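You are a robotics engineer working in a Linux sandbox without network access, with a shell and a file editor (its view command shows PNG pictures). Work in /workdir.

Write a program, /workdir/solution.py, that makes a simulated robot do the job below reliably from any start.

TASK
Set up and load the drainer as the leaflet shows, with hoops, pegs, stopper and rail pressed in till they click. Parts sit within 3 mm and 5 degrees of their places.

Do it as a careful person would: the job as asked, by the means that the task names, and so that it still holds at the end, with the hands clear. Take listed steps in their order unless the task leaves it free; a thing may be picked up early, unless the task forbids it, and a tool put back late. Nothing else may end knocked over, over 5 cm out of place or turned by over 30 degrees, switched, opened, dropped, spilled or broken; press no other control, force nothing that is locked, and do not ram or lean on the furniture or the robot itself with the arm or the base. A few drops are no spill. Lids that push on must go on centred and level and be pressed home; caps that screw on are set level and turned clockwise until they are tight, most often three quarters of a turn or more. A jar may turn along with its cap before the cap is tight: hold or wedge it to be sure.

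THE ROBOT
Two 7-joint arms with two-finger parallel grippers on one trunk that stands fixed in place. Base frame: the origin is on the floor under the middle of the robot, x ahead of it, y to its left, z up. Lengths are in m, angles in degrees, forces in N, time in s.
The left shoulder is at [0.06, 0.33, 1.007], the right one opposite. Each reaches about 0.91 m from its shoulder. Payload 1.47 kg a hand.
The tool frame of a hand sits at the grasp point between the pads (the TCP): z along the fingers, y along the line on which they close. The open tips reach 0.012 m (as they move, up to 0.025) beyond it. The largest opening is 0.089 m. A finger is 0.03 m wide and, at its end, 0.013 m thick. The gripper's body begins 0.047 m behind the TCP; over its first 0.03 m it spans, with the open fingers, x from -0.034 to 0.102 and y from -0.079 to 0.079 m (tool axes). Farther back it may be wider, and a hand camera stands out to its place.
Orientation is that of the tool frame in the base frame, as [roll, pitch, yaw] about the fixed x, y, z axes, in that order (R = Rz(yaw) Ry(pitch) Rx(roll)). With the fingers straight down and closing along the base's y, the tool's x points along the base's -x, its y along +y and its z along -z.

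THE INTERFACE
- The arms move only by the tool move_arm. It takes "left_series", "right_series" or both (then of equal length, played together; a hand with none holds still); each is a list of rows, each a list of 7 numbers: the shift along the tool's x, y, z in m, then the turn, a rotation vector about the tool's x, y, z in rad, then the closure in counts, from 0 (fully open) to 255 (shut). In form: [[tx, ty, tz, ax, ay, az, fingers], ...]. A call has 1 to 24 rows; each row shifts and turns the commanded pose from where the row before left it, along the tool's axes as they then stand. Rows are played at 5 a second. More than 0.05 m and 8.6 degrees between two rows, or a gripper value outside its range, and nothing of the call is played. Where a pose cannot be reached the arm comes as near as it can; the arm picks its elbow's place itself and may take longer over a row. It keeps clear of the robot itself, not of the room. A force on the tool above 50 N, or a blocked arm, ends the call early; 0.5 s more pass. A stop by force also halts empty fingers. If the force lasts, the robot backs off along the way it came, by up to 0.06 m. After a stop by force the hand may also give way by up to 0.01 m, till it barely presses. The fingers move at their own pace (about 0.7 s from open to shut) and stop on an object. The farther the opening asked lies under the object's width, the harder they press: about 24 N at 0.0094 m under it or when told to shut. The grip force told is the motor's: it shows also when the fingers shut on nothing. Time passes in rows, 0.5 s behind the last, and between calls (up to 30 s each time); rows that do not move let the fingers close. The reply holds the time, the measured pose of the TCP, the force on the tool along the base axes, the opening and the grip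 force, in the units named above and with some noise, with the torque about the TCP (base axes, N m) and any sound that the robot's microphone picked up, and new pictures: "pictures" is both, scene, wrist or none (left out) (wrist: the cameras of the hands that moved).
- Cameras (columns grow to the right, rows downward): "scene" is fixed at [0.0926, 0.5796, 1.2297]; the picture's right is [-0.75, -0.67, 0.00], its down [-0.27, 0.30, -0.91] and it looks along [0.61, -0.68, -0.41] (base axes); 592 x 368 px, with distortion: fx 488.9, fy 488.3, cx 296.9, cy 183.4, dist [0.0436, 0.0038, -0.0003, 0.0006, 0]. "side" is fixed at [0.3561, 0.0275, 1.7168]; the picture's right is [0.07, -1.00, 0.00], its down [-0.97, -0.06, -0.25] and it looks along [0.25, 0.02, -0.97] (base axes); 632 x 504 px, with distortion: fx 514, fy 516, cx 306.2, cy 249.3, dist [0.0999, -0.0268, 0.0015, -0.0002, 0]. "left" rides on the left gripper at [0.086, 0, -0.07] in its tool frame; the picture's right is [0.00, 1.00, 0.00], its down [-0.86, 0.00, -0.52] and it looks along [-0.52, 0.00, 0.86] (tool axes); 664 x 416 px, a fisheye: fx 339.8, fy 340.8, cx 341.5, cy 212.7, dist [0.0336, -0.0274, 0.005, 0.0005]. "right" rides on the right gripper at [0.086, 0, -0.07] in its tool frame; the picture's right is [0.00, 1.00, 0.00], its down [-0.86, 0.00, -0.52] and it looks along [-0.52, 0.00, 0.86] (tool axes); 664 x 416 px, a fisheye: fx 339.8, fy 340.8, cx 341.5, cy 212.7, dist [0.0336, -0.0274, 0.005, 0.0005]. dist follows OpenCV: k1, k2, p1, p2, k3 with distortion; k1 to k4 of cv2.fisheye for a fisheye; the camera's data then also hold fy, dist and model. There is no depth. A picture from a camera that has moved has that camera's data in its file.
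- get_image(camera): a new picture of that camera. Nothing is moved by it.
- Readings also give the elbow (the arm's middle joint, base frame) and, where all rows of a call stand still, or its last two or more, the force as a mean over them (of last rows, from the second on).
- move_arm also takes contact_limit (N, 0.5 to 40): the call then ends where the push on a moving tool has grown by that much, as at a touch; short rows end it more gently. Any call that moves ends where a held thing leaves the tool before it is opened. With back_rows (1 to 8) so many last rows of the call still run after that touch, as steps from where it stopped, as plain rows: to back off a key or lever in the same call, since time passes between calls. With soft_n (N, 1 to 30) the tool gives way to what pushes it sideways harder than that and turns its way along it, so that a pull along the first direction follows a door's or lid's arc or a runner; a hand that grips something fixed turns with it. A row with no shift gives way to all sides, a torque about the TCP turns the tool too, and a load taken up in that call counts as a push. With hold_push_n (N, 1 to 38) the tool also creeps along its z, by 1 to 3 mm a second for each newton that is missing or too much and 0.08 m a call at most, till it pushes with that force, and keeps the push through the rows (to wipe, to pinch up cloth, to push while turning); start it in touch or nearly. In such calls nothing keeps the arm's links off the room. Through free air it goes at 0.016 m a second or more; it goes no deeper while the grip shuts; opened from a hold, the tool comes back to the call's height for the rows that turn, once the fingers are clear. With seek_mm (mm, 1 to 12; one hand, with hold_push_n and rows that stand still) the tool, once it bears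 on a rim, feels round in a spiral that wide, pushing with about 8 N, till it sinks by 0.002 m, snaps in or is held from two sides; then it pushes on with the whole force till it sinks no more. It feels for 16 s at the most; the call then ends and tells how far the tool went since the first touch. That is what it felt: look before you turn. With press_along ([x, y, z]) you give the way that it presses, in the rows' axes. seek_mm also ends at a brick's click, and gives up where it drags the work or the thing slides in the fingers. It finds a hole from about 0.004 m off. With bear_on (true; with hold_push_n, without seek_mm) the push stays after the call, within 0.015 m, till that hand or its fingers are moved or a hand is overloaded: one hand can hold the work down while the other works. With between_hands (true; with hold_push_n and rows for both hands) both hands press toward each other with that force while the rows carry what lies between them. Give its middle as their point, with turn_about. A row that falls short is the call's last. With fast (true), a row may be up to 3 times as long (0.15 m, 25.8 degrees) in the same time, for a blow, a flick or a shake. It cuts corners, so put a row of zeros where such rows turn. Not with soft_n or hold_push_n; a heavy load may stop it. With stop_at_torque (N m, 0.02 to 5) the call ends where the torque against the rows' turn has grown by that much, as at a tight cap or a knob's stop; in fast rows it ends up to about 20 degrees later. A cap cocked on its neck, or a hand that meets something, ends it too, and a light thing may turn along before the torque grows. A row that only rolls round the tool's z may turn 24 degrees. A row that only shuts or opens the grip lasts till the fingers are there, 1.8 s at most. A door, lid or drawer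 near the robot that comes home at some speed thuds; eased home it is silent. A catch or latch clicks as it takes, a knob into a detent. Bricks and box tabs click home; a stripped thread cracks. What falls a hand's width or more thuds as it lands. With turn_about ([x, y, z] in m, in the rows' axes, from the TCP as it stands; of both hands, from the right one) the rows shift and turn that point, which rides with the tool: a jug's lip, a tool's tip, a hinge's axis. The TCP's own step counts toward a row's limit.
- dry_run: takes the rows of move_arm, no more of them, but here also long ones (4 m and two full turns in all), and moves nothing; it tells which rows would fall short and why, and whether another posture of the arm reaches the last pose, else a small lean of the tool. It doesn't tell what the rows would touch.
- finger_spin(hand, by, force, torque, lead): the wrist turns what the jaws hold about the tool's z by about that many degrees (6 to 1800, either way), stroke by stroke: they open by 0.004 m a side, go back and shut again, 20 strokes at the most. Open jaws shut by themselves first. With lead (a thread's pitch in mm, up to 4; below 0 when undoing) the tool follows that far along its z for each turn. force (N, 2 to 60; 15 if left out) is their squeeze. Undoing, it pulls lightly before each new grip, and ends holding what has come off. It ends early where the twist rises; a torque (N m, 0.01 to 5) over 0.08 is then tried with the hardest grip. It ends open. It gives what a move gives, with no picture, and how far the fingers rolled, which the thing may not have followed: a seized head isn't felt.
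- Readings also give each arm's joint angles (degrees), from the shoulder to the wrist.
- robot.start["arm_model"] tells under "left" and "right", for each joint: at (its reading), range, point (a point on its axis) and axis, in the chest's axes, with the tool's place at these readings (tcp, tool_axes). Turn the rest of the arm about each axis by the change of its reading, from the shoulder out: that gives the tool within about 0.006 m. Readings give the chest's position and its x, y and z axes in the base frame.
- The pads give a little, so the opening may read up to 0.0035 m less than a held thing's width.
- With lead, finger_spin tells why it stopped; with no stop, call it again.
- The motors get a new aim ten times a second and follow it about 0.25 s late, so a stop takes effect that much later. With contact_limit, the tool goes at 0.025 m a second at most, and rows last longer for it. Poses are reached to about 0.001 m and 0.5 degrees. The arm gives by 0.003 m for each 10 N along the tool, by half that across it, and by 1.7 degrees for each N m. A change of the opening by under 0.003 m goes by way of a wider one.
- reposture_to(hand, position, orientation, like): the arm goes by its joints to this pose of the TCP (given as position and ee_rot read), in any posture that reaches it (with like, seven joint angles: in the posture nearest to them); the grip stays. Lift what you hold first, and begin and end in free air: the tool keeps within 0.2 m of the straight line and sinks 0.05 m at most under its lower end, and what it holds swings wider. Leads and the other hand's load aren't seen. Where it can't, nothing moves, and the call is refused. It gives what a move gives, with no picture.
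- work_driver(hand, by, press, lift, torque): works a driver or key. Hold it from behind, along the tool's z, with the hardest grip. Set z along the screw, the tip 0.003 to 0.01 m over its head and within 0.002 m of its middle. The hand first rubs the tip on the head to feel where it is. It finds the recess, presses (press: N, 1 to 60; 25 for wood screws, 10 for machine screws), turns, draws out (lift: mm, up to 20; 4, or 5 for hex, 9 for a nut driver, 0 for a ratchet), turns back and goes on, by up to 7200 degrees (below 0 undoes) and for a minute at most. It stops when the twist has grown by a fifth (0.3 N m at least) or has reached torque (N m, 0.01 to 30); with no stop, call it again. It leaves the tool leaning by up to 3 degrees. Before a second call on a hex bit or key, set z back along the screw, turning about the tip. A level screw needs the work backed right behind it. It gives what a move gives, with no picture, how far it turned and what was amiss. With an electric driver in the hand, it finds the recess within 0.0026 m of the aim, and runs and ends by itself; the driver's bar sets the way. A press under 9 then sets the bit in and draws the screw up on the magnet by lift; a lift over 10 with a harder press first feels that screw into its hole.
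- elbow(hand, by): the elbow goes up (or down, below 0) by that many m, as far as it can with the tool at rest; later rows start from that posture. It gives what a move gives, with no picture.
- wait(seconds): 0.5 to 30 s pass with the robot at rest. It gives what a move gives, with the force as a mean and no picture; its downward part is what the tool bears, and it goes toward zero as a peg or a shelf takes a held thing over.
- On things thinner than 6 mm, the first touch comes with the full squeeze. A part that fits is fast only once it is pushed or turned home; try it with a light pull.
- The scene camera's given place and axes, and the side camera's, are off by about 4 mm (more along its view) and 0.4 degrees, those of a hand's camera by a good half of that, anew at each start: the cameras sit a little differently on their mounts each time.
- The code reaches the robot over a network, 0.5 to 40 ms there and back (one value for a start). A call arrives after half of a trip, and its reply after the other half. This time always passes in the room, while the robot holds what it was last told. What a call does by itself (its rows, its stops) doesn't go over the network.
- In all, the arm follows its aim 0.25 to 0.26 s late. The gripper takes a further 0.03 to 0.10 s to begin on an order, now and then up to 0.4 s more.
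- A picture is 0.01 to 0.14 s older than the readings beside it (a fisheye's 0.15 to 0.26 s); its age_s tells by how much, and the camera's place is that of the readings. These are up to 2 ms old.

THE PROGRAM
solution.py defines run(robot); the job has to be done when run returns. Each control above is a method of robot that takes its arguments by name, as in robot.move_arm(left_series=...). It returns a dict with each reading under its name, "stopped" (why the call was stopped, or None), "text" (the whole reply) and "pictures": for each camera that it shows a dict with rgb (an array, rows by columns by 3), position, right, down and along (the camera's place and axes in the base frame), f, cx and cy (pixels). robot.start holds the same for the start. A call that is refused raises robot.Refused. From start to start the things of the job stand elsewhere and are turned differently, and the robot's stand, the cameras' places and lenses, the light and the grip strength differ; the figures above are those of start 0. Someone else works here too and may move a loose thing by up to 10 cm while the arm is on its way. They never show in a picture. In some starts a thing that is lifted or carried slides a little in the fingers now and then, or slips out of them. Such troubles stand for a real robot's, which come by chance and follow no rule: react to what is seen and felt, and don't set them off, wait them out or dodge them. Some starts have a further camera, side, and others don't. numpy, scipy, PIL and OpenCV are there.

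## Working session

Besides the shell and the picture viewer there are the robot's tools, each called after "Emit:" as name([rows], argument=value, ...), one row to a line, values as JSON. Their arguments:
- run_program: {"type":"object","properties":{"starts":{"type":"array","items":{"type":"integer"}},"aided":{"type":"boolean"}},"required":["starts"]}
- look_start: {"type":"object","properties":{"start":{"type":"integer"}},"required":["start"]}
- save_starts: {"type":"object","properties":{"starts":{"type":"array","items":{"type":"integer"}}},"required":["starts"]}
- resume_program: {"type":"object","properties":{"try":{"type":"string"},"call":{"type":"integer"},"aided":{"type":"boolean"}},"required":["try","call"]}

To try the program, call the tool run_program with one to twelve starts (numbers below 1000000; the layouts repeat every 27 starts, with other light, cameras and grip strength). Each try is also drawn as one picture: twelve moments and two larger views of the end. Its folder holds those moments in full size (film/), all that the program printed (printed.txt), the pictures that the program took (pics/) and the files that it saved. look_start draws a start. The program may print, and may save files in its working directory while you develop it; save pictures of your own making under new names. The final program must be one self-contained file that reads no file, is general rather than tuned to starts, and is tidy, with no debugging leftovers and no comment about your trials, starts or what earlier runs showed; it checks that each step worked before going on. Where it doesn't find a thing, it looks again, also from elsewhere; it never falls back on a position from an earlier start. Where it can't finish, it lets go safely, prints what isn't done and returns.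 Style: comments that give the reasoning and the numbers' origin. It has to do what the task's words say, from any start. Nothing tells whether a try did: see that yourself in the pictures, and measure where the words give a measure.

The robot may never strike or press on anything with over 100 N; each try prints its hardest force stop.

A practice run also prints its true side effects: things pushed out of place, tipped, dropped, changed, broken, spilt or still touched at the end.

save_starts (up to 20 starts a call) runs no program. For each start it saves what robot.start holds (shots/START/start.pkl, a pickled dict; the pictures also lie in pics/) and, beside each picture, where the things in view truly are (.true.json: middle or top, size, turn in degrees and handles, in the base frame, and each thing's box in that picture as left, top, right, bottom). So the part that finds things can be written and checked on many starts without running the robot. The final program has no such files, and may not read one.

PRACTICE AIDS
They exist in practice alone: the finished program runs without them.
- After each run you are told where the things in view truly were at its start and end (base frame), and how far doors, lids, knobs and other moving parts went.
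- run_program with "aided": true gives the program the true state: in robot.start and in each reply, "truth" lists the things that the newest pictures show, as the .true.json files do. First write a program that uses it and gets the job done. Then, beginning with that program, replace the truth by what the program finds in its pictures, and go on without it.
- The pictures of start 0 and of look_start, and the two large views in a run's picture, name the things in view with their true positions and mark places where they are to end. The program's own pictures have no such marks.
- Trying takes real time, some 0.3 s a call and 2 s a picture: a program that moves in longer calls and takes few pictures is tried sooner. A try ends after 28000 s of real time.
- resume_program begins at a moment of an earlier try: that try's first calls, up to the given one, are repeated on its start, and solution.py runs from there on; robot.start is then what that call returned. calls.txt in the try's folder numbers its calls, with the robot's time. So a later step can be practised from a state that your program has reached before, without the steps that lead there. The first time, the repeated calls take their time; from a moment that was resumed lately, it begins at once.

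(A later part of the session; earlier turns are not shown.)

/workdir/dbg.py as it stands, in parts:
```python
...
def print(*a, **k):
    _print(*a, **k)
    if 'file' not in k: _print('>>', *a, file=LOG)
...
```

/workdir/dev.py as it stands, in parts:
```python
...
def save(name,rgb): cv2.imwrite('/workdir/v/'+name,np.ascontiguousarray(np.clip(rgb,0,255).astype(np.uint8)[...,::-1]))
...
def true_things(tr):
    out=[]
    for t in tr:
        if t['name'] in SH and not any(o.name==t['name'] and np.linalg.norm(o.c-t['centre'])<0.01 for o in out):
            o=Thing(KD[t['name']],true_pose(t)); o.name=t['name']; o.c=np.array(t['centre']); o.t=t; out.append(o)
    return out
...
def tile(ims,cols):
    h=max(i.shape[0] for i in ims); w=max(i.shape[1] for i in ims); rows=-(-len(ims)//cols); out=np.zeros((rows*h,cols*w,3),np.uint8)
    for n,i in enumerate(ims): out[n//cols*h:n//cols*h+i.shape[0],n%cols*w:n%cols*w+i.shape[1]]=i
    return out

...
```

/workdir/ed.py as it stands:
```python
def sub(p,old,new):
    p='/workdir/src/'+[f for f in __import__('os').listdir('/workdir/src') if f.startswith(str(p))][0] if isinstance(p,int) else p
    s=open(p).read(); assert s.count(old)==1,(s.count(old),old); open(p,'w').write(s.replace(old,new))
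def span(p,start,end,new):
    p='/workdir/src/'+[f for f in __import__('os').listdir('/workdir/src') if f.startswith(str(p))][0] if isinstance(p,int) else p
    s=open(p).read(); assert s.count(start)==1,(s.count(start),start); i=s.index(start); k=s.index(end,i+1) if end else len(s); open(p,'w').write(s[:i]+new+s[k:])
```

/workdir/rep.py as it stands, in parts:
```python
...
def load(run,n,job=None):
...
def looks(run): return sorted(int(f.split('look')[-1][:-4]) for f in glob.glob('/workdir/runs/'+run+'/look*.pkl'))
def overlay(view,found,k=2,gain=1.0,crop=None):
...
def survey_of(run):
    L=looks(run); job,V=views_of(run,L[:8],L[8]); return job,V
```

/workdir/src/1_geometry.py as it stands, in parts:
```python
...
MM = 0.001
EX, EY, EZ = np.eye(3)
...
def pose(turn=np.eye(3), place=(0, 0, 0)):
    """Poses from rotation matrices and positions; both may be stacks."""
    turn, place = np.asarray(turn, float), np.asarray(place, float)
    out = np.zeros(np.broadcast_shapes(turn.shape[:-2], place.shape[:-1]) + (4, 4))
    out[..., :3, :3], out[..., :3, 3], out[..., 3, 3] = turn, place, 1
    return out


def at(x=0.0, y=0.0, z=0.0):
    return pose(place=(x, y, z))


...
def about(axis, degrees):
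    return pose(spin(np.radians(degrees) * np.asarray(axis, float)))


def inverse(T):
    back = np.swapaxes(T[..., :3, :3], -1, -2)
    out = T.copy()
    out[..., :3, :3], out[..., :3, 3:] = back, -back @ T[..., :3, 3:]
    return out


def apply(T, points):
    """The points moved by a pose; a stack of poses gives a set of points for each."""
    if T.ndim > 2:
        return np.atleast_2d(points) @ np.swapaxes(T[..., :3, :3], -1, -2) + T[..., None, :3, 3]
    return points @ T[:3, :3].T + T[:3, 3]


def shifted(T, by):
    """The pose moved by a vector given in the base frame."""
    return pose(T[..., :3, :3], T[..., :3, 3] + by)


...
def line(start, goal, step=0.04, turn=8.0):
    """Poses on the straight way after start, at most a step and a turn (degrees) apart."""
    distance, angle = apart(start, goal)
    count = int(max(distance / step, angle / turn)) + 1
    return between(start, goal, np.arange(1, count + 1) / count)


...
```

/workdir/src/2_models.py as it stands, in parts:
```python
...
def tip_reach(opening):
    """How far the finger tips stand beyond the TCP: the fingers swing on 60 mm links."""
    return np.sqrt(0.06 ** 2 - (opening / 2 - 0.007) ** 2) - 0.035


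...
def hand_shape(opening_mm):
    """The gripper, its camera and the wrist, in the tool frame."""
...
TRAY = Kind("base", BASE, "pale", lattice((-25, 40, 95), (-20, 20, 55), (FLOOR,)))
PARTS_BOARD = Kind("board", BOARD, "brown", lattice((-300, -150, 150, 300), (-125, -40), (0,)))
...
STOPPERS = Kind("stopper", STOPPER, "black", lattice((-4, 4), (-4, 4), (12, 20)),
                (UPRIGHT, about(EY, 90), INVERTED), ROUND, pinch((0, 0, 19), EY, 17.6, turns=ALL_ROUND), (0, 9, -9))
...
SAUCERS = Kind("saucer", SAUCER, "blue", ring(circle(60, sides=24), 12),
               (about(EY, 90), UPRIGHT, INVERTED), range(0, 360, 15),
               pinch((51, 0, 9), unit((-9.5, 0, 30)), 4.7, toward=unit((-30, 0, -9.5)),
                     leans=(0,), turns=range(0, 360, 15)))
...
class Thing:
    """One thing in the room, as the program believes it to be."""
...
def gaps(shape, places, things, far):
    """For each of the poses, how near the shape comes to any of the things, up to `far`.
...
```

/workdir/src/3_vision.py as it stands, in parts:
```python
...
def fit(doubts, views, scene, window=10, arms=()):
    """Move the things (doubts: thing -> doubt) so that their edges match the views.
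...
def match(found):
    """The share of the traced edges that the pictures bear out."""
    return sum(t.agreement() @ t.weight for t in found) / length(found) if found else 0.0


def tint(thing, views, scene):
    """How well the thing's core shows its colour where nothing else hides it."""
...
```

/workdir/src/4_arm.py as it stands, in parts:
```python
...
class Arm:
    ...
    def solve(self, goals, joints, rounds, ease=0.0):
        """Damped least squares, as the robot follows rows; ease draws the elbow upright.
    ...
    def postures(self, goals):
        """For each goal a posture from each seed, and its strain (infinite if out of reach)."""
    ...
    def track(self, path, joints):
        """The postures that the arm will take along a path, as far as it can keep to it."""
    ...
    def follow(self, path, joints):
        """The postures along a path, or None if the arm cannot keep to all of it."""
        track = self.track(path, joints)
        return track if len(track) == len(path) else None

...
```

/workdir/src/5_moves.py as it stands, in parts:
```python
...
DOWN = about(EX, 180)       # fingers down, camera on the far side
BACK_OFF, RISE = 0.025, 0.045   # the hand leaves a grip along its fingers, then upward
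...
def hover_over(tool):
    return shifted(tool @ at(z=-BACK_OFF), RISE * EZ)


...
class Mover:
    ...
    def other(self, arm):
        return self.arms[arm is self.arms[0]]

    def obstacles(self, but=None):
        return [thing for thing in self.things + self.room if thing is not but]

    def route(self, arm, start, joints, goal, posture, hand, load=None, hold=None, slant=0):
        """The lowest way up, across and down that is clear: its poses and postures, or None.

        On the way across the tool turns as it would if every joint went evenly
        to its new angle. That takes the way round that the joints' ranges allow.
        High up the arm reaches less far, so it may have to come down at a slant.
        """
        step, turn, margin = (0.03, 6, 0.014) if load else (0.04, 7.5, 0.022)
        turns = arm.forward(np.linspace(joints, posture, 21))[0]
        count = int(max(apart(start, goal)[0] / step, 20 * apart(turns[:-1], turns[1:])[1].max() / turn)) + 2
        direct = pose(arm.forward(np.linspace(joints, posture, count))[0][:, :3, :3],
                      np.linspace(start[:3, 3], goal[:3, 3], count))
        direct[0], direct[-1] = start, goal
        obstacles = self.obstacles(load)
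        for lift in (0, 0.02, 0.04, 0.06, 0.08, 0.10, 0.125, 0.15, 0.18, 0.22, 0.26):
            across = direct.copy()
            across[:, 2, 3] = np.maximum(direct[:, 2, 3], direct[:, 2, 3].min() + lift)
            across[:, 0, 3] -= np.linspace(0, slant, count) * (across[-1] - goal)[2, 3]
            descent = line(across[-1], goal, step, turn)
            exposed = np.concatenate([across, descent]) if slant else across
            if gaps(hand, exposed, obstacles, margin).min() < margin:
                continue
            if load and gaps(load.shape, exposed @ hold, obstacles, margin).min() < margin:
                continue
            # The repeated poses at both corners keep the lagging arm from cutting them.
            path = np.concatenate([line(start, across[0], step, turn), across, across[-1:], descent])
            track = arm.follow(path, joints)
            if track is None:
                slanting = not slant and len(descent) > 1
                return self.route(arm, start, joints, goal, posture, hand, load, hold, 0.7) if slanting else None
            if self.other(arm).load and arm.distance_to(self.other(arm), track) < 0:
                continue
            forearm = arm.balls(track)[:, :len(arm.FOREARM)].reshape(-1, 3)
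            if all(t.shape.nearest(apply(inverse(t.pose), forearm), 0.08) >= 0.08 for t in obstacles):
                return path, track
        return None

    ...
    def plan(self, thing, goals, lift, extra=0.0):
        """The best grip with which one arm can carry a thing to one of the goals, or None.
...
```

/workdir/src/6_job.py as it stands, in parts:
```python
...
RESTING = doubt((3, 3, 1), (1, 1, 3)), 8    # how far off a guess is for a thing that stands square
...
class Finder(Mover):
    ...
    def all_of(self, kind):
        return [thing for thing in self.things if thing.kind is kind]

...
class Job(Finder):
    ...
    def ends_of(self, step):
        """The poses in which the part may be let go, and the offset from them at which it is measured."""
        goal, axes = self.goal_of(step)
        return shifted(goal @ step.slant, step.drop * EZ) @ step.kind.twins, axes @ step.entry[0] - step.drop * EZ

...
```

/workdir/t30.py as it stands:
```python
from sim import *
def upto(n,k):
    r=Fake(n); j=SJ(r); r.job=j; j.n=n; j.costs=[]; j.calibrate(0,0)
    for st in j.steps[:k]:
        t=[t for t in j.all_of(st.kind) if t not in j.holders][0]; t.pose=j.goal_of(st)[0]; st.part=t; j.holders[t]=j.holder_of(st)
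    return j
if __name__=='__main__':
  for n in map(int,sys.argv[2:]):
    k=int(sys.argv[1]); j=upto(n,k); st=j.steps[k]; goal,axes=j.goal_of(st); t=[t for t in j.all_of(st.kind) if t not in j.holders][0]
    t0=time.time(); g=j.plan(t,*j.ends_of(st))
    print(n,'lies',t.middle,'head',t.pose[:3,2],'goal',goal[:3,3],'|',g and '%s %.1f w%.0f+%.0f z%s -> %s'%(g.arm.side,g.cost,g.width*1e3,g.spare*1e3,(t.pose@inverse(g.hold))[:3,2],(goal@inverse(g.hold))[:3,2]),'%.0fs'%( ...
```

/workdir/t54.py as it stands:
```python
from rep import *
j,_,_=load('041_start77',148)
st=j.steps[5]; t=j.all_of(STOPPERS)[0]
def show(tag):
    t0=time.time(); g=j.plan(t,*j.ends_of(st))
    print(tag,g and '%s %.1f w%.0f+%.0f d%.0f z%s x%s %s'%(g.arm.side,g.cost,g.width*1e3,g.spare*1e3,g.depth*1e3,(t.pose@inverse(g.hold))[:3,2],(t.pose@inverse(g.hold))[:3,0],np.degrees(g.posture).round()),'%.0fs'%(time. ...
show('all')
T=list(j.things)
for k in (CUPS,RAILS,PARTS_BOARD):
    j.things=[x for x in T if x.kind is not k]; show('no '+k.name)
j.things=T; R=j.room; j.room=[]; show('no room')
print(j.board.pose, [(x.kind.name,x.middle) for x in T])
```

View /workdir/shots/23/pics/000_scene.png

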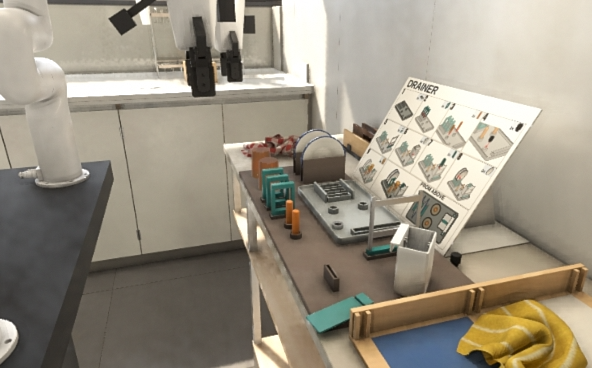

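```bash
cd /workdir && export OMP_NUM_THREADS=1 OPENBLAS_NUM_THREADS=1; cat > t55.py <<'E'
from rep import *
j,_,_=load('041_start77',148)
st=j.steps[5]; t=j.all_of(STOPPERS)[0]; arm=j.arms[1]
P=apply(t.pose,np.array([0,0,0.019]))
for lean in (10,15,20,25,30,37,45):
  for az in (-30,-15,0,15,30,45,60):
    for flip in (0,180):
      tool=pose(place=P)@about(EZ,az)@about(EY,-lean)@DOWN@about(EZ,flip)@at(z=0.006-tip_reach(0.0176))
      q,s=arm.postures(tool); k=np.argmin(s)
      if not np.isfinite(s[k]): continue
      best=None
      for aside in (0,9,-9):
        tl=tool@at(x=aside*MM)
        rises = np.array([0, 0.02, 0.045, 0.08])[:, None] * EZ
        way_in = np.concatenate([[tl @ at(z=-BACK_OFF / 2)], shifted(tl @ at(z=-BACK_OFF), rises)])
        G={o.kind.name:min(gaps(hand_shape(w),pl,[o],0.008).min() for w,pl in ((25,tl[None]),(18,shifted(tl,rises)),(25,way_in))) for o in j.obstacles(t)}
        m=min(G.values())
        if best is None or m>best[0]: best=(m,aside,{k:round(v*1e3,1) for k,v in G.items() if v<0.003})
      qq=arm.solve(tool,q[k],6)[0]
      print(lean,az,flip,'%.1f'%s[k],np.degrees(q[k]).round(),best[1:],arm.follow(line(tool, hover_over(tool)), qq) is not None)
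E
timeout 250 python3 t55.py | sed 's/np.float64//g'
```

```text
10 -30 0 0.7 [ 1. 66. -2. 48. -4. 57. 33.] (9, {'board': (-0.3), 'rail': (-1.1), 'room': (-1.7)}) True
10 -30 180 1.0 [   0.   66.    1.   48.   -7.   57. -146.] (9, {'board': (-3.4), 'rail': (-13.3), 'room': (-0.6)}) True
10 -15 0 0.5 [ 1. 64. -1. 52. -2. 54. 16.] (9, {'board': (2.0), 'room': (-2.6)}) True
10 -15 180 1.6 [  -1.   64.    2.   52.   -6.   55. -163.] (-9, {'board': (2.0), 'rail': (0.8), 'room': (-2.6)}) True
10 0 0 0.5 [-1. 64.  0. 53.  0. 54. -1.] (0, {'board': (-1.9), 'rail': (-3.3), 'room': (-1.6)}) True
10 15 0 0.5 [ -2.  64.   1.  52.   2.  55. -18.] (-9, {'board': (-3.4), 'rail': (-3.6), 'room': (-3.6)}) True
10 15 180 1.5 [ -1.  64.  -2.  52.   6.  55. 161.] (0, {'board': (-1.9), 'cup': (-5.6), 'room': (-2.6)}) True
10 30 0 0.8 [ -3.  66.   2.  48.   4.  58. -35.] (-9, {'board': (-3.4), 'rail': (-7.7), 'room': (-7.2)}) True
10 30 180 1.0 [ -2.  66.  -1.  48.   7.  58. 144.] (-9, {'board': (-0.3), 'rail': (-3.2), 'cup': (-11.5), 'room': (-6.2)}) True
10 45 0 1.4 [ -4.  70.   2.  41.   6.  63. -51.] (-9, {'board': (-3.4), 'rail': (0.5), 'room': (1.0)}) True
10 45 180 1.4 [ -3.  70.   0.  41.   8.  63. 129.] (9, {'board': (-3.4), 'rail': (0.5)}) True
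15 -30 0 0.2 [ 3. 60. -3. 60. -7. 47. 36.] (9, {'board': (-0.5), 'rail': (-3.5), 'room': (-1.7)}) True
15 -30 180 0.3 [   1.   60.    1.   60.  -12.   47. -142.] (9, {'board': (-5.4), 'rail': (-10.8), 'room': (-0.8)}) True
15 -15 0 0.1 [ 1. 59. -1. 64. -4. 43. 18.] (9, {'board': (2.4), 'room': (-2.6)}) True
15 -15 180 0.9 [  -2.   59.    3.   64.   -9.   43. -160.] (-9, {'board': (2.4), 'rail': (-1.5), 'room': (-2.6)}) True
15 0 0 0.0 [-1. 58.  0. 65.  0. 42. -1.] (0, {'board': (-1.9), 'rail': (-3.4), 'room': (-0.6)}) True
15 15 0 0.1 [ -3.  59.   2.  64.   4.  43. -20.] (0, {'board': (-3.0), 'rail': (-4.2), 'cup': (1.3), 'room': (-2.6)}) True
15 15 180 0.8 [ -0.  59.  -2.  64.   9.  44. 158.] (-9, {'board': (2.2), 'cup': (-5.7), 'room': (-4.9)}) True
15 30 0 0.2 [ -5.  61.   3.  60.   8.  47. -38.] (-9, {'board': (-5.4), 'rail': (-7.6), 'cup': (-0.5)}) True
15 30 180 0.3 [ -3.  60.  -1.  60.  12.  48. 140.] (9, {'board': (-5.4), 'rail': (-7.6), 'cup': (-14.5)}) True
15 45 0 0.5 [ -6.  64.   3.  53.  11.  54. -55.] (0, {'board': (-3.0), 'rail': (-0.7), 'room': (1.2)}) True
15 45 180 0.5 [ -4.  64.   1.  53.  13.  54. 124.] (0, {'board': (-3.0), 'rail': (-0.7), 'room': (1.2)}) True
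15 60 0 1.5 [ -6.  70.   3.  40.  12.  64. -70.] (9, {'board': (-0.7), 'room': (0.6)}) True
15 60 180 1.5 [ -6.  70.   1.  40.  14.  64. 109.] (-9, {'board': (-0.7), 'room': (0.6)}) True
20 -30 0 0.0 [  3.  57.  -3.  69. -13.  38.  41.] (9, {'board': (-0.8), 'rail': (-8.0), 'room': (-1.7)}) True
20 -30 180 0.1 [   1.   57.    0.   69.  -17.   39. -137.] (0, {'board': (-4.1), 'rail': (-12.7), 'room': (-1.7)}) True
20 -15 0 0.0 [ 1. 55. -2. 73. -7. 33. 21.] (9, {'board': (2.8), 'rail': (-7.1), 'room': (-2.6)}) True
20 -15 180 0.7 [  -2.   55.    3.   72.  -13.   34. -156.] (-9, {'board': (2.8), 'rail': (-7.1), 'room': (-2.6)}) True
20 0 0 0.0 [-1. 54.  0. 74.  0. 32. -1.] (0, {'board': (-1.7), 'rail': (-3.4), 'cup': (-1.5), 'room': (0.5)}) True
20 15 0 0.0 [ -3.  55.   2.  72.   8.  34. -23.] (9, {'board': (2.6), 'rail': (-5.1), 'cup': (-2.0), 'room': (-4.8)}) True
20 15 180 0.6 [ -0.  55.  -2.  72.  14.  34. 154.] (-9, {'board': (2.6), 'rail': (-5.1), 'cup': (-9.5), 'room': (-4.8)}) True
20 30 0 0.0 [ -6.  57.   5.  68.  11.  39. -42.] (-9, {'board': (-5.0), 'rail': (-5.6), 'cup': (-6.8)}) True
20 30 180 0.0 [ -3.  57.  -0.  68.  17.  40. 135.] (9, {'board': (-5.0), 'rail': (-5.6), 'cup': (-13.4)}) True
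20 45 0 0.2 [ -7.  61.   5.  61.  15.  47. -60.] (9, {'board': (-1.1), 'rail': (-0.4), 'room': (-3.4)}) True
20 45 180 0.2 [ -6.  60.   2.  60.  19.  48. 119.] (-9, {'board': (-1.1), 'rail': (-0.4), 'room': (-3.4)}) True
20 60 0 0.8 [ -8.  67.   4.  48.  17.  58. -75.] (9, {'board': (-1.1), 'room': (1.9)}) True
20 60 180 0.8 [ -7.  67.   2.  48.  19.  59. 105.] (-9, {'board': (-1.1), 'room': (1.9)}) True
25 -30 0 0.0 [  5.  54.  -5.  75. -18.  31.  47.] (9, {'board': (-0.5), 'rail': (-11.8), 'room': (-1.7)}) True
25 -30 180 0.0 [   3.   54.   -2.   75.  -23.   31. -131.] (-9, {'board': (-0.5), 'rail': (-13.1), 'room': (-1.7)}) True
25 -15 0 0.0 [  3.  53.  -3.  79. -10.  24.  24.] (9, {'rail': (-17.7), 'cup': (-3.1), 'room': (-2.6)}) True
25 -15 180 0.4 [  -2.   53.    2.   79.  -19.   25. -150.] (-9, {'rail': (-17.7), 'cup': (-3.1), 'room': (-2.6)}) True
25 0 0 0.0 [-1. 52.  0. 81.  1. 22. -2.] (9, {'rail': (-3.4), 'cup': (-1.6), 'room': (-2.8)}) True
25 15 0 0.0 [ -5.  53.   4.  79.  11.  25. -27.] (9, {'board': (2.9), 'rail': (-8.0), 'cup': (-7.2), 'room': (-4.8)}) True
25 15 180 0.3 [ -0.  53.  -2.  79.  19.  26. 148.] (-9, {'board': (2.9), 'rail': (-8.0), 'cup': (-14.0), 'room': (-4.8)}) True
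25 30 0 0.0 [ -7.  55.   5.  74.  19.  32. -49.] (9, {'board': (-0.6), 'rail': (-7.8), 'cup': (-7.4), 'room': (-3.9)}) True
25 30 180 0.0 [ -5.  55.   2.  74.  23.  32. 128.] (0, {'board': (-5.1), 'rail': (-6.2), 'cup': (-13.4), 'room': (-0.2)}) True
25 45 0 0.0 [-10.  58.   7.  66.  21.  42. -66.] (9, {'board': (-1.3), 'rail': (2.6), 'room': (-2.1)}) True
25 45 180 0.1 [ -7.  58.   3.  66.  25.  42. 112.] (-9, {'board': (-1.3), 'rail': (2.6), 'room': (-2.1)}) True
25 60 0 0.5 [-10.  65.   6.  53.  22.  55. -80.] (9, {'board': (-1.3), 'cup': (-1.7)}) True
25 60 180 0.5 [-9. 65.  3. 53. 25. 55. 99.] (-9, {'board': (-1.3), 'cup': (-1.7), 'room': (-0.8)}) True
30 -30 0 0.0 [  7.  53.  -8.  80. -25.  24.  55.] (9, {'board': (0.0), 'rail': (-23.2), 'cup': (1.3), 'room': (-1.7)}) True
30 -30 180 0.0 [   4.   53.   -4.   79.  -31.   25. -122.] (-9, {'board': (0.0), 'rail': (-23.2), 'cup': (1.3), 'room': (-1.7)}) True
30 -15 0 0.0 [  5.  51.  -6.  85. -13.  15.  29.] (9, {'rail': (-19.3), 'cup': (-5.9), 'room': (-1.7)}) True
30 -15 180 0.2 [  -1.   51.    1.   84.  -27.   17. -142.] (-9, {'rail': (-19.3), 'cup': (-5.9), 'room': (-1.7)}) True
30 0 0 0.0 [-1. 51.  0. 86.  1. 13. -2.] (9, {'rail': (-8.0), 'cup': (-6.7), 'room': (-1.2)}) True
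30 0 180 1.4 [  5.  51.  -6.  86.  16.  13. 168.] (0, {'board': (-1.5), 'rail': (-8.0), 'cup': (-11.7), 'room': (0.8)}) False
30 15 0 0.0 [ -7.  52.   7.  85.  15.  16. -32.] (0, {'board': (-3.0), 'rail': (-7.9), 'cup': (-8.5), 'room': (-2.6)}) True
30 15 180 0.1 [ -1.  51.  -0.  84.  28.  18. 140.] (-9, {'rail': (-7.7), 'cup': (-16.4), 'room': (-4.6)}) True
30 30 0 0.0 [ -9.  53.   8.  79.  26.  25. -57.] (0, {'board': (-5.9), 'rail': (-4.0), 'cup': (-11.5), 'room': (0.7)}) True
30 30 180 0.0 [ -6.  53.   4.  79.  32.  26. 120.] (0, {'board': (-5.9), 'rail': (-4.0), 'cup': (-11.6), 'room': (0.7)}) True
30 45 0 0.0 [-11.  57.   7.  71.  30.  38. -74.] (9, {'board': (-1.4), 'cup': (-1.4), 'room': (-0.6)}) True
30 45 180 0.1 [ -9.  57.   4.  70.  33.  38. 105.] (-9, {'board': (-1.4), 'cup': (-1.4), 'room': (-0.6)}) True
30 60 0 0.3 [-12.  63.   7.  57.  28.  52. -85.] (9, {'board': (-1.6), 'cup': (-7.0)}) True
30 60 180 0.3 [-11.  63.   4.  57.  31.  53.  94.] (-9, {'board': (-1.6), 'cup': (-7.0), 'room': (-8.7)}) True
37 -30 0 0.1 [ 13.  53. -16.  85. -34.  16.  68.] (9, {'board': (0.9), 'rail': (-33.6), 'cup': (-7.8), 'room': (-1.9)}) True
37 -30 180 0.1 [   6.   52.   -7.   83.  -47.   19. -105.] (-9, {'board': (0.9), 'rail': (-33.6), 'cup': (-7.8), 'room': (-1.9)}) True
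37 -15 0 0.1 [ 11.  52. -14.  91. -14.   3.  34.] (9, {'rail': (-23.2), 'cup': (-11.6), 'room': (-0.6)}) True
37 -15 180 0.1 [   2.   51.   -6.   88.  -41.    7. -126.] (-9, {'rail': (-23.2), 'cup': (-11.6), 'room': (-0.6)}) True
37 0 0 0.0 [-2. 51.  1. 93.  1. -0. -2.] (9, {'rail': (-7.8), 'cup': (-15.3), 'room': (0.8)}) True
37 0 180 0.6 [  5.  51.  -4.  91.  30.   2. 154.] (-9, {'rail': (-7.8), 'cup': (-15.3), 'room': (0.8)}) True
37 15 0 0.1 [-13.  52.  15.  90.  17.   4. -39.] (9, {'rail': (-8.0), 'cup': (-10.6), 'room': (-4.1)}) True
37 15 180 0.1 [ -4.  51.   6.  88.  42.   8. 123.] (-9, {'rail': (-8.0), 'cup': (-16.5), 'room': (-4.1)}) True
37 30 0 0.1 [-14.  53.  15.  84.  36.  17. -70.] (9, {'board': (0.9), 'rail': (-3.5), 'cup': (-11.7), 'room': (-1.3)}) True
37 30 180 0.1 [ -8.  52.   7.  83.  47.  20. 103.] (-9, {'board': (0.9), 'rail': (-3.5), 'cup': (-14.5), 'room': (-1.3)}) True
37 45 0 0.1 [-14.  56.  10.  75.  40.  34. -86.] (9, {'board': (-1.6), 'cup': (-14.1), 'room': (1.6)}) True
37 45 180 0.1 [-11.  56.   6.  74.  45.  35.  93.] (-9, {'board': (-1.6), 'cup': (-14.1), 'room': (-2.4)}) True
37 60 0 0.2 [-15.  63.  10.  60.  35.  50. -93.] (9, {'board': (-1.8), 'cup': (-7.0)}) True
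37 60 180 0.2 [-13.  63.   5.  60.  40.  51.  85.] (-9, {'board': (-1.8), 'cup': (-7.0), 'room': (-15.5)}) True
45 -30 0 0.2 [  8.  52.  -9.  84. -72.  17. 100.] (0, {'board': (-3.6), 'rail': (-33.9), 'cup': (-7.4), 'room': (-1.7)}) True
45 -30 180 0.2 [  8.  52. -10.  84. -72.  17. -80.] (0, {'base': (2.7), 'board': (-9.5), 'rail': (-33.9), 'cup': (-7.4), 'room': (-1.7)}) True
45 -15 0 0.1 [ 21.  55. -23.  96.   5. -10.  23.] (9, {'rail': (-28.2), 'cup': (-17.4), 'room': (-0.6)}) True
45 -15 180 0.3 [  4.  52. -11.  84. -84.   2. -81.] (-9, {'board': (-8.6), 'rail': (-28.2), 'cup': (-17.4), 'room': (-0.6)}) True
45 0 0 0.0 [ -2.  52.   1.  97.  -1. -14.  -1.] (9, {'rail': (-7.9), 'cup': (-25.8), 'room': (0.8)}) True
45 0 180 0.2 [ -6.  54.  17.  88.  58. -14. 116.] (-9, {'board': (-5.9), 'rail': (-7.9), 'cup': (-25.8), 'room': (0.8)}) True
45 15 0 0.1 [-24.  56.  26.  96.  -4.  -9. -28.] (9, {'rail': (-7.9), 'cup': (-25.8), 'room': (-1.1)}) True
45 15 180 0.3 [-6. 52. 10. 85. 83.  4. 81.] (-9, {'board': (-5.9), 'rail': (-7.9), 'cup': (-25.8), 'room': (-1.1)}) True
45 30 0 0.2 [ -10.   52.    9.   84.   71.   19. -100.] (9, {'board': (1.3), 'rail': (-0.2), 'cup': (-25.3), 'room': (1.2)}) True
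45 30 180 0.2 [-10.  52.   9.  84.  71.  19.  80.] (-9, {'board': (-5.9), 'rail': (-0.2), 'cup': (-25.3), 'room': (1.2)}) True
45 45 0 0.2 [ -17.   56.   14.   77.   54.   32. -100.] (9, {'board': (-1.7), 'cup': (-24.8)}) True
45 45 180 0.2 [-13.  56.   8.  77.  59.  34.  78.] (-9, {'board': (-5.9), 'cup': (-24.8), 'room': (-12.4)}) True
45 60 0 0.2 [ -19.   64.   14.   63.   42.   49. -102.] (0, {'board': (-3.9), 'cup': (-7.8)}) True
45 60 180 0.2 [-15.  63.   7.  62.  49.  52.  76.] (0, {'board': (-3.9), 'cup': (-7.8), 'room': (-22.7)}) True
```

```bash
cd /workdir && export OMP_NUM_THREADS=1 OPENBLAS_NUM_THREADS=1; cat > t56.py <<'E'
from rep import *
j,_,_=load('041_start77',148)
st=j.steps[5]; t=j.all_of(STOPPERS)[0]; arm=j.arms[1]
old=j.carriage
def car(arm,tool,joints,thing,hold,width,goal,posture,lift):
    r=old(arm,tool,joints,thing,hold,width,goal,posture,lift)
    final=goal@inverse(hold); above=shifted(final,lift)
    up=arm.track(line(tool,shifted(tool,0.3*EZ),0.01),joints)
    print(arm.side,tool[:3,2],tool[:3,0],'->',final[:3,2],final[:3,0],np.degrees(joints).round(),bool(r),'rise',len(up),(hold[:3,3]*1e3).round())
    return r
j.carriage=car
print(j.plan(t,*j.ends_of(st)))
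E
timeout 250 python3 t56.py | head -40
```

```text
right [ 0.17  0.3  -0.94] [0.47 0.81 0.34] -> [-0.17  0.3  -0.94] [-0.47  0.81  0.34] [ -7.  67.   4.  46.  17.  59. -74.] False rise 10 [-15.   0.  40.]
right [ 0.17  0.3  -0.94] [0.47 0.81 0.34] -> [ 0.    0.34 -0.94] [0.   0.94 0.34] [ -7.  67.   4.  46.  17.  59. -74.] False rise 10 [-15.   0.  40.]
right [ 0.17  0.3  -0.94] [0.47 0.81 0.34] -> [ 0.17  0.3  -0.94] [0.47 0.81 0.34] [ -7.  67.   4.  46.  17.  59. -74.] False rise 10 [-15.   0.  40.]
right [ 0.17  0.3  -0.94] [-0.47 -0.81 -0.34] -> [-0.3   0.17 -0.94] [ 0.81 -0.47 -0.34] [ -7.  67.   2.  46.  19.  59. 105.] False rise 10 [15.  0. 40.]
right [ 0.17  0.3  -0.94] [-0.47 -0.81 -0.34] -> [ 0.17  0.3  -0.94] [-0.47 -0.81 -0.34] [ -7.  67.   2.  46.  19.  59. 105.] False rise 10 [15.  0. 40.]
right [ 0.17  0.3  -0.94] [0.47 0.81 0.34] -> [ 0.3   0.17 -0.94] [0.81 0.47 0.34] [ -7.  67.   4.  46.  17.  59. -74.] False rise 10 [-15.   0.  40.]
right [ 0.17  0.3  -0.94] [0.47 0.81 0.34] -> [-0.3   0.17 -0.94] [-0.81  0.47  0.34] [ -7.  67.   4.  46.  17.  59. -74.] False rise 10 [-15.   0.  40.]
right [ 0.17  0.3  -0.94] [-0.47 -0.81 -0.34] -> [ 0.3   0.17 -0.94] [-0.81 -0.47 -0.34] [ -7.  67.   2.  46.  19.  59. 105.] False rise 10 [15.  0. 40.]
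right [ 0.17  0.3  -0.94] [-0.47 -0.81 -0.34] -> [-0.34  0.   -0.94] [ 0.94 -0.   -0.34] [ -7.  67.   2.  46.  19.  59. 105.] False rise 10 [15.  0. 40.]
right [ 0.17  0.3  -0.94] [0.47 0.81 0.34] -> [ 0.34 -0.   -0.94] [ 0.94 -0.    0.34] [ -7.  67.   4.  46.  17.  59. -74.] False rise 10 [-15.   0.  40.]
right [ 0.17  0.3  -0.94] [-0.47 -0.81 -0.34] -> [-0.3  -0.17 -0.94] [ 0.81  0.47 -0.34] [ -7.  67.   2.  46.  19.  59. 105.] False rise 10 [15.  0. 40.]
right [ 0.17  0.3  -0.94] [0.47 0.81 0.34] -> [ 0.3  -0.17 -0.94] [ 0.81 -0.47  0.34] [ -7.  67.   4.  46.  17.  59. -74.] False rise 10 [-15.   0.  40.]
right [ 0.17  0.3  -0.94] [-0.47 -0.81 -0.34] -> [-0.   -0.34 -0.94] [ 0.    0.94 -0.34] [ -7.  67.   2.  46.  19.  59. 105.] False rise 10 [15.  0. 40.]
right [ 0.17  0.3  -0.94] [0.47 0.81 0.34] -> [ 0.17 -0.3  -0.94] [ 0.47 -0.81  0.34] [ -7.  67.   4.  46.  17.  59. -74.] False rise 10 [-15.   0.  40.]
right [ 0.17  0.3  -0.94] [-0.47 -0.81 -0.34] -> [ 0.17 -0.3  -0.94] [-0.47  0.81 -0.34] [ -7.  67.   2.  46.  19.  59. 105.] False rise 10 [15.  0. 40.]
right [ 0.17  0.3  -0.94] [0.47 0.81 0.34] -> [-0.   -0.34 -0.94] [-0.   -0.94  0.34] [ -7.  67.   4.  46.  17.  59. -74.] False rise 10 [-15.   0.  40.]
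right [ 0.17  0.3  -0.94] [0.47 0.81 0.34] -> [-0.34  0.   -0.94] [-0.94  0.    0.34] [ -7.  67.   4.  46.  17.  59. -74.] False rise 10 [-15.   0.  40.]
right [ 0.17  0.3  -0.94] [0.47 0.81 0.34] -> [-0.17 -0.3  -0.94] [-0.47 -0.81  0.34] [ -7.  67.   4.  46.  17.  59. -74.] False rise 10 [-15.   0.  40.]
right [ 0.17  0.3  -0.94] [-0.47 -0.81 -0.34] -> [ 0.3  -0.17 -0.94] [-0.81  0.47 -0.34] [ -7.  67.   2.  46.  19.  59. 105.] False rise 10 [15.  0. 40.]
right [ 0.17  0.3  -0.94] [-0.47 -0.81 -0.34] -> [ 0.34 -0.   -0.94] [-0.94  0.   -0.34] [ -6.  67.   2.  46.  19.  59. 105.] False rise 10 [15.  0. 40.]
right [ 0.17  0.3  -0.94] [0.47 0.81 0.34] -> [-0.3  -0.17 -0.94] [-0.81 -0.47  0.34] [ -7.  67.   4.  46.  17.  59. -74.] False rise 10 [-15.   0.  40.]
None
```

```bash
cd /workdir && export OMP_NUM_THREADS=1 OPENBLAS_NUM_THREADS=1; cat > e2.py <<'E'
from ed import *
sub(5,'hand, load=None, hold=None, slant=0):','hand, load=None, hold=None, slants=(0, 0)):')
sub(5,'''High up the arm reaches less far, so it may have to come down at a slant.''','''High up the arm reaches less far, so it may have to climb, after 7 cm, or come down at a slant.''')
span(5,'''            across[:, 0, 3] -= np.linspace(0, slant, count)''','''            if gaps(hand, exposed''','''            knee = shifted(start, min((across[0] - start)[2, 3], 0.07 if slants[0] else 1) * EZ)
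            across[:, 0, 3] -= np.linspace(*slants * (across[[0, -1]] - [knee, goal])[:, 2, 3], count)
            climb, descent = line(knee, across[0], step, turn)[:-1], line(across[-1], goal, step, turn)
            exposed = np.concatenate([climb, across, descent] if slants[1] else [climb, across])
''')
span(5,'''            path = np.concatenate([line(start, across[0], step, turn)''','''            if self.other(arm).load and''','''            path = np.concatenate([line(start, knee, step, turn), climb, across, across[-1:], descent])
            track = arm.track(path, joints)
            if len(track) < len(path):
                late = len(path) - len(track) < len(descent) + count / 2
                more = (slants[0], 0.7) if late else (0.7, slants[1])
                return self.route(arm, start, joints, goal, posture, hand, load, hold, more) if lift and more != slants else None
''')
E
python3 e2.py; sed -i 's/^for k in (CUPS.*/for k in ():/; s/^j.things=T; R=.*//; s/^print(j.board.*//' t54.py; timeout 250 python3 t54.py;  timeout 280 python3 t30.py 5 8 23 11
```

```text
all right 3.6 w18+12 d3 z[ 0.17  0.3  -0.94] x[0.47 0.81 0.34] [ -8.  61.   4.  46.  16.  65. -73.] 5s
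8 lies [ 0.59 -0.29  0.76] head [0. 0. 1.] goal [ 0.65 -0.13  0.76] | right 1.7 w18+12 z[ 0.  0. -1.] -> [ 0.  0. -1.] 3s
23 lies [ 0.81 -0.34  0.75] head [0. 0. 1.] goal [ 0.65 -0.18  0.76] | right 3.8 w18+12 z[ 0.24  0.24 -0.94] -> [ 0.34  0.   -0.94] 4s
11 lies [ 0.81 -0.27  0.75] head [0. 0. 1.] goal [0.75 0.06 0.76] | right 2.2 w18+12 z[ 0.33 -0.09 -0.94] -> [ 0.02 -0.34 -0.94] 2s
```

```bash
cd /workdir && sed -n 1,36p runs/041_start69/log.txt | cut -c1-260; grep -n "saucer" runs/041_start69/log.txt | tail -n +2 | head -50 | cut -c1-200
```

```text
  #1 t2 l n7  p[ 418.3  416.3 1048.5] e[-1.7 -3.7 -1.5] F[-1 -1  0] w88.8  
  #2 t5 l reposture_to n0  p[ 503.4  146.3 1049.7]  F[0 0 0] w88.8  
  #3 t7 l n8  p[599.8 107.3 964.2] e[ 1.9 -0.5  2.2] F[0 0 0] w88.8  
  #4 t8 l n1  p[599.7 107.4 964.4] e[ 1.8 -0.4  2.4] F[1 0 1] w88.8  
  #5 t12 l n16  p[705.8  66.4 950.1] e[-1.5 -0.2 -0.5] F[0 0 0] w88.8  
  #6 t12 l n1  p[705.8  66.6 950.1] e[-1.5  0.  -0.5] F[1 0 0] w88.8  
  #7 t17 l n15  p[ 419.5  418.7 1048.5] e[-0.5 -1.3 -1.5] F[1 0 1] w88.8  
  #8 t20 l reposture_to n0  p[ 536.8  278.  1049.7]  F[0 0 0] w88.8  
  #9 t23 l n10  p[726.9 256.9 947.3] e[-1.4 -0.1 -0.8] F[0 0 0] w88.8  
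  #10 t24 l n1  p[726.7 257.  947.4] e[-1.6 -0.  -0.7] F[0 0 0] w88.8  
  #11 t27 l n13  p[595.2 317.5 968.3] e[-0.2  1.  -0.3] F[1 0 0] w88.8  
  #12 t28 l n1  p[595.4 317.6 968.5] e[-0.   1.1 -0.1] F[0 0 0] w88.8  
  #13 t31 r n8  p[ 417.1 -418.6 1051.7] e[-2.9  1.4  1.7] F[ 0  0 -1] w88.7  
  #14 t33 r reposture_to n0  p[ 504.2 -145.  1050.2]  F[0 0 0] w88.7  
  #15 t36 r n8  p[ 599.  -106.6  965.9] e[1.  0.  2.9] F[ 0 -1  1] w88.7  
  #16 t36 r n1  p[ 599.  -106.7  965.6] e[ 1.  -0.1  2.6] F[0 0 0] w88.7  
  #17 t40 r n16  p[707.8 -65.7 952.1] e[-1.   1.1  1.2] F[0 0 0] w88.7  
  #18 t41 r n1  p[707.7 -65.8 952.1] e[-1.1  1.   1.2] F[0 1 0] w88.7  
  #19 t46 r n15  p[ 419.2 -418.5 1051.5] e[-0.8  1.5  1.5] F[ 0 -1  0] w88.7  
  #20 t49 r reposture_to n0  p[ 537.4 -279.2 1050.1]  F[0 0 0] w88.7  
  #21 t51 r n10  p[ 728.6 -259.5  949.1] e[-0.3 -1.1  0.7] F[0 0 1] w88.7  
  #22 t52 r n1  p[ 728.4 -259.6  949. ] e[-0.5 -1.2  0.6] F[-1  0  1] w88.7  
  #23 t55 r n13  p[ 595.3 -317.1  968.1] e[ 0.8  0.6 -0.6] F[0 0 0] w88.7  
  #24 t56 r n1  p[ 595.5 -317.1  968.1] e[ 1.   0.6 -0.6] F[0 0 0] w88.7  
      fit base w12 match 0.79 n[109, 85, 184, 197, 178, 92, 171, 195, 142, 30] moved [-0.9  1.6  3.8] 0.0deg err[ 0.1 -0.1  0.6] tilt 0.0/0
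      fit base w5 match 0.79 n[109, 85, 184, 197, 178, 92, 171, 195, 142, 30] moved [0. 0. 0.] 0.0deg err[ 0.1 -0.1  0.6] tilt 0.0/0
   admit saucer [0.4 0.  0.  0.  0. ] [716.  240.4 814.1] err[ 0.  -0.6  1.1] tilt 88.9/89
   admit glass [0.59 0.56 0.   0.   0.  ] [570.8 235.  788. ] err[-0.2 -0.   0. ] tilt 0.3/180 [571.1 325.6 787.6] err[ 0.1  0.6 -0.4] tilt 0.4/180
   admit rail [0.65 0.   0.   0.   0.  ] [ 711.2 -140.   811.9] err[ 0.2 -0.  -0.1] tilt 0.2/0
   admit hoop [0.73 0.68 0.64 0.   0.  ] [560.9  65.2 791. ] err[-0.1  0.2 -0. ] tilt 0.3/0 [561.  155.1 790.7] err[ 0.   0.1 -0.3] tilt 0.3/0 [561.2 110.1 791. ] err[ 0.2  0.1 -0. ] tilt 0.4/0
   admit cup [0.65 0.   0.   0.   0.  ] [ 760.  -234.2  795.3] err[ 0.  -0.2 -0.7] tilt 0.2/0
   admit peg [0.73 0.69 0.   0.   0.  ] [560.8 -30.2 780.3] err[-0.2 -0.2 -0.7] tilt 0.4/0 [560.8  15.2 780.3] err[-0.2  0.2 -0.7] tilt 0.5/0
   admit divider [0.74 0.  ] [ 600.8 -261.6  757.1] err[-0.2 -0.6  1.1] tilt 87.4/87
   admit stopper [0.65 0.   0.  ] [ 630.9 -145.   763.6] err[-0.1 -0.  -0.4] tilt 0.3/0
  #25 t87 r n1  p[ 595.4 -317.1  968.1] e[ 0.9  0.6 -0.6] F[0 0 0] w88.7  
  #26 t92 r n14  p[ 418.4 -420.3 1049. ] e[-1.6 -0.3 -1. ] F[0 0 0] w88.7  
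41:   admit saucer [0 0 0 0 0]
49:   admit saucer [0 0 0 0 0]
56:   admit saucer [0 0 0 0 0]
65:   admit saucer [0 0 0 0 0]
73:   admit saucer [0 0 0 0 0]
81:   admit saucer [0.49 0.44 0.44 0.44 0.29] [716.4 294.8 811.8] err[  0.4 -11.2  -1.2] tilt 90.6/89
648:== step 9 saucer call 447 t1085
649:   fetch saucer left cost 0.1 w5+12 z[ 0.24  0.28 -0.93] x[0.97 0.01 0.26]
654:      fit saucer match 0.91 tint 0.55 n[24] moved [ 0.5  0.4 -0. ] 0.2deg err[ 0.5 -0.2  1.1] tilt 89.1/89 cpu 0.1
666:      fit saucer match 0.86 tint 0.15 n[26, 24] moved [-0.5  0.2 -0.2] 1.3deg err[-0.  -0.4  0.1] tilt 98.9/98 cpu 0.3
670:   aim saucer True [ 7.   0.3 69.5]
672:   sink saucer  [ 8.3  1.1 12.4]
679:      fit saucer match 0.81 tint 0.22 n[24, 23] moved [-0.1  0.1 -0.3] 0.3deg err[0.4 0.3 0.4] tilt 87.9/87 cpu 0.2
680:   locate saucer True 2.0 mm 2.1 deg
681:== step 10 saucer call 469 t1132
682:   fetch saucer left cost 0.9 w5+12 z[ 0.26 -0.31 -0.91] x[0.96 0.01 0.27]
686:      fit saucer match 0.68 tint 0.32 n[29] moved [ 0.4  0.6 -0.1] 0.8deg err[  0.7 -10.6  -1.3] tilt 91.4/89 cpu 0.2
690:>> saucer: the hand met something on its way to the saucer
691:== step 10 saucer call 475 t1144
692:   fetch saucer left cost 1.1 w5+12 z[ 0.49 -0.32 -0.81] x[0.86 0.02 0.51]
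695:      fit saucer match 0.82 tint 0.26 n[26] moved [0.7 2.6 0.3] 3.2deg err[ 1.5 -7.9 -1. ] tilt 88.2/89 cpu 0.2
699:>> saucer: the hand met something on its way to the saucer
700:== step 10 saucer call 480 t1153
701:   fetch saucer left cost 1.7 w5+12 z[ 0.69 -0.28 -0.67] x[ 0.69 -0.02  0.72]
706:      fit saucer match 0.72 tint 0.32 n[30] moved [0.2 0.8 0.1] 1.4deg err[ 1.7 -7.1 -0.9] tilt 87.3/90 cpu 0.2
710:>> saucer: the hand met something on its way to the saucer
711:== step 10 saucer call 487 t1170
712:   fetch saucer left cost 2.0 w5+12 z[ 0.02 -0.26 -0.97] x[1.   0.02 0.02]
717:      fit saucer match 0.81 tint 0.23 n[25] moved [ 2.  -0.7  0.9] 3.9deg err[ 3.7 -5.8  0. ] tilt 83.9/93 cpu 0.2
721:>> saucer: the hand met something on its way to the saucer
722:== step 10 saucer call 494 t1186
723:   fetch saucer left cost 1.8 w5+12 z[ 0.27 -0.21 -0.94] x[ 0.96 -0.04  0.28]
728:      fit saucer match 0.71 tint 0.23 n[30] moved [0.5 0.5 0.1] 1.1deg err[ 4.2 -5.3  0.1] tilt 83.0/93 cpu 0.2
736:>> saucer: the fingers did not close well on the saucer
737:== step 10 saucer call 505 t1205
738:   fetch saucer left cost 1.5 w5+12 z[ 0.27 -0.19 -0.94] x[ 0.96 -0.04  0.28]
741:      fit saucer match 0.66 tint 0.27 n[25] moved [ 0.9  4.  -0. ] 1.5deg err[ 5.1 -3.3  0.1] tilt 83.9/89 cpu 0.3
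742:>> saucer: the saucer has shifted
743:== step 10 saucer call 507 t1207
744:   fetch saucer left cost 1.8 w5+12 z[ 0.27 -0.21 -0.94] x[ 0.96 -0.05  0.28]
747:      fit saucer match 0.62 tint 0.27 n[26] moved [0.6 0.2 0. ] 0.5deg err[ 5.7 -3.1  0.1] tilt 84.2/89 cpu 0.1
754:>> saucer: the fingers did not close well on the saucer
755:== step 10 saucer call 515 t1219
756:   fetch saucer left cost 1.8 w5+12 z[ 0.26 -0.22 -0.94] x[ 0.96 -0.06  0.28]
759:      fit saucer match 0.62 tint 0.29 n[26] moved [0.2 0.1 0. ] 0.1deg err[ 6.  -3.   0.1] tilt 84.3/89 cpu 0.2
767:>> saucer: the fingers did not close well on the saucer
770:>> Not done: saucer, glass, glass
```

```bash
cd /workdir && export OMP_NUM_THREADS=1 OPENBLAS_NUM_THREADS=1; cat > t57.py <<'E'
from rep import *
run=sys.argv[1]
j,V=survey_of(run)
L=looks(run); tr=sum((pickle.load(open('/workdir/runs/%s/look%03d.pkl'%(run,n),'rb'))['truth'] for n in L[:8]),[])
S=[t for t in true_things(tr) if t.kind is SAUCERS]
j.things=[t for t in j.things if t.kind in (TRAY,PARTS_BOARD)]
ims=[]
for s in S:
    for flip in (0,1):
        t=Thing(SAUCERS,s.pose@(at(z=0.01175)@about(EX,180)@at(z=-0.01175) if flip else np.eye(4)))
        F=fit({t:RESTING[0]},V,j.things,8); print(s.middle,flip,'match %.2f tint %.2f'%(match(F),tint(t,V,j.things)),[round(f.weight.sum()) for f in F],(t.middle-s.middle)*1e3,[round(tint(t,[v],j.things),2) for v in V])
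        if s is S[-1]: ims+=[overlay(v,F,2,crop=(s.middle,110)) for v in V[:4]]
save('a.png',tile(ims,4))
E
timeout 250 python3 t57.py 041_start69
```

```text
[0.72 0.24 0.81] 0 match 0.81 tint 0.25 [19, 19, 20] [-0.03 -0.58  0.99] [0.0, 0.0, np.float64(0.26), np.float64(0.28), np.float64(0.21), 0.0, np.float64(0.02), 0.0]
[0.72 0.24 0.81] 1 match 0.75 tint 0.24 [35, 26, 14] [  0.04 -10.45   1.24] [0.0, 0.0, np.float64(0.26), np.float64(0.27), np.float64(0.2), 0.0, np.float64(0.02), 0.0]
[0.72 0.31 0.81] 0 match 0.82 tint 0.29 [27, 19, 19] [-0.35 -0.18  0.69] [0.0, 0.0, np.float64(0.44), np.float64(0.3), np.float64(0.08), 0.0, 0.0, 0.0]
[0.72 0.31 0.81] 1 match 0.80 tint 0.30 [22, 25, 13] [  0.85 -10.86   0.42] [0.0, 0.0, np.float64(0.49), np.float64(0.3), np.float64(0.11), 0.0, 0.0, 0.0]
```

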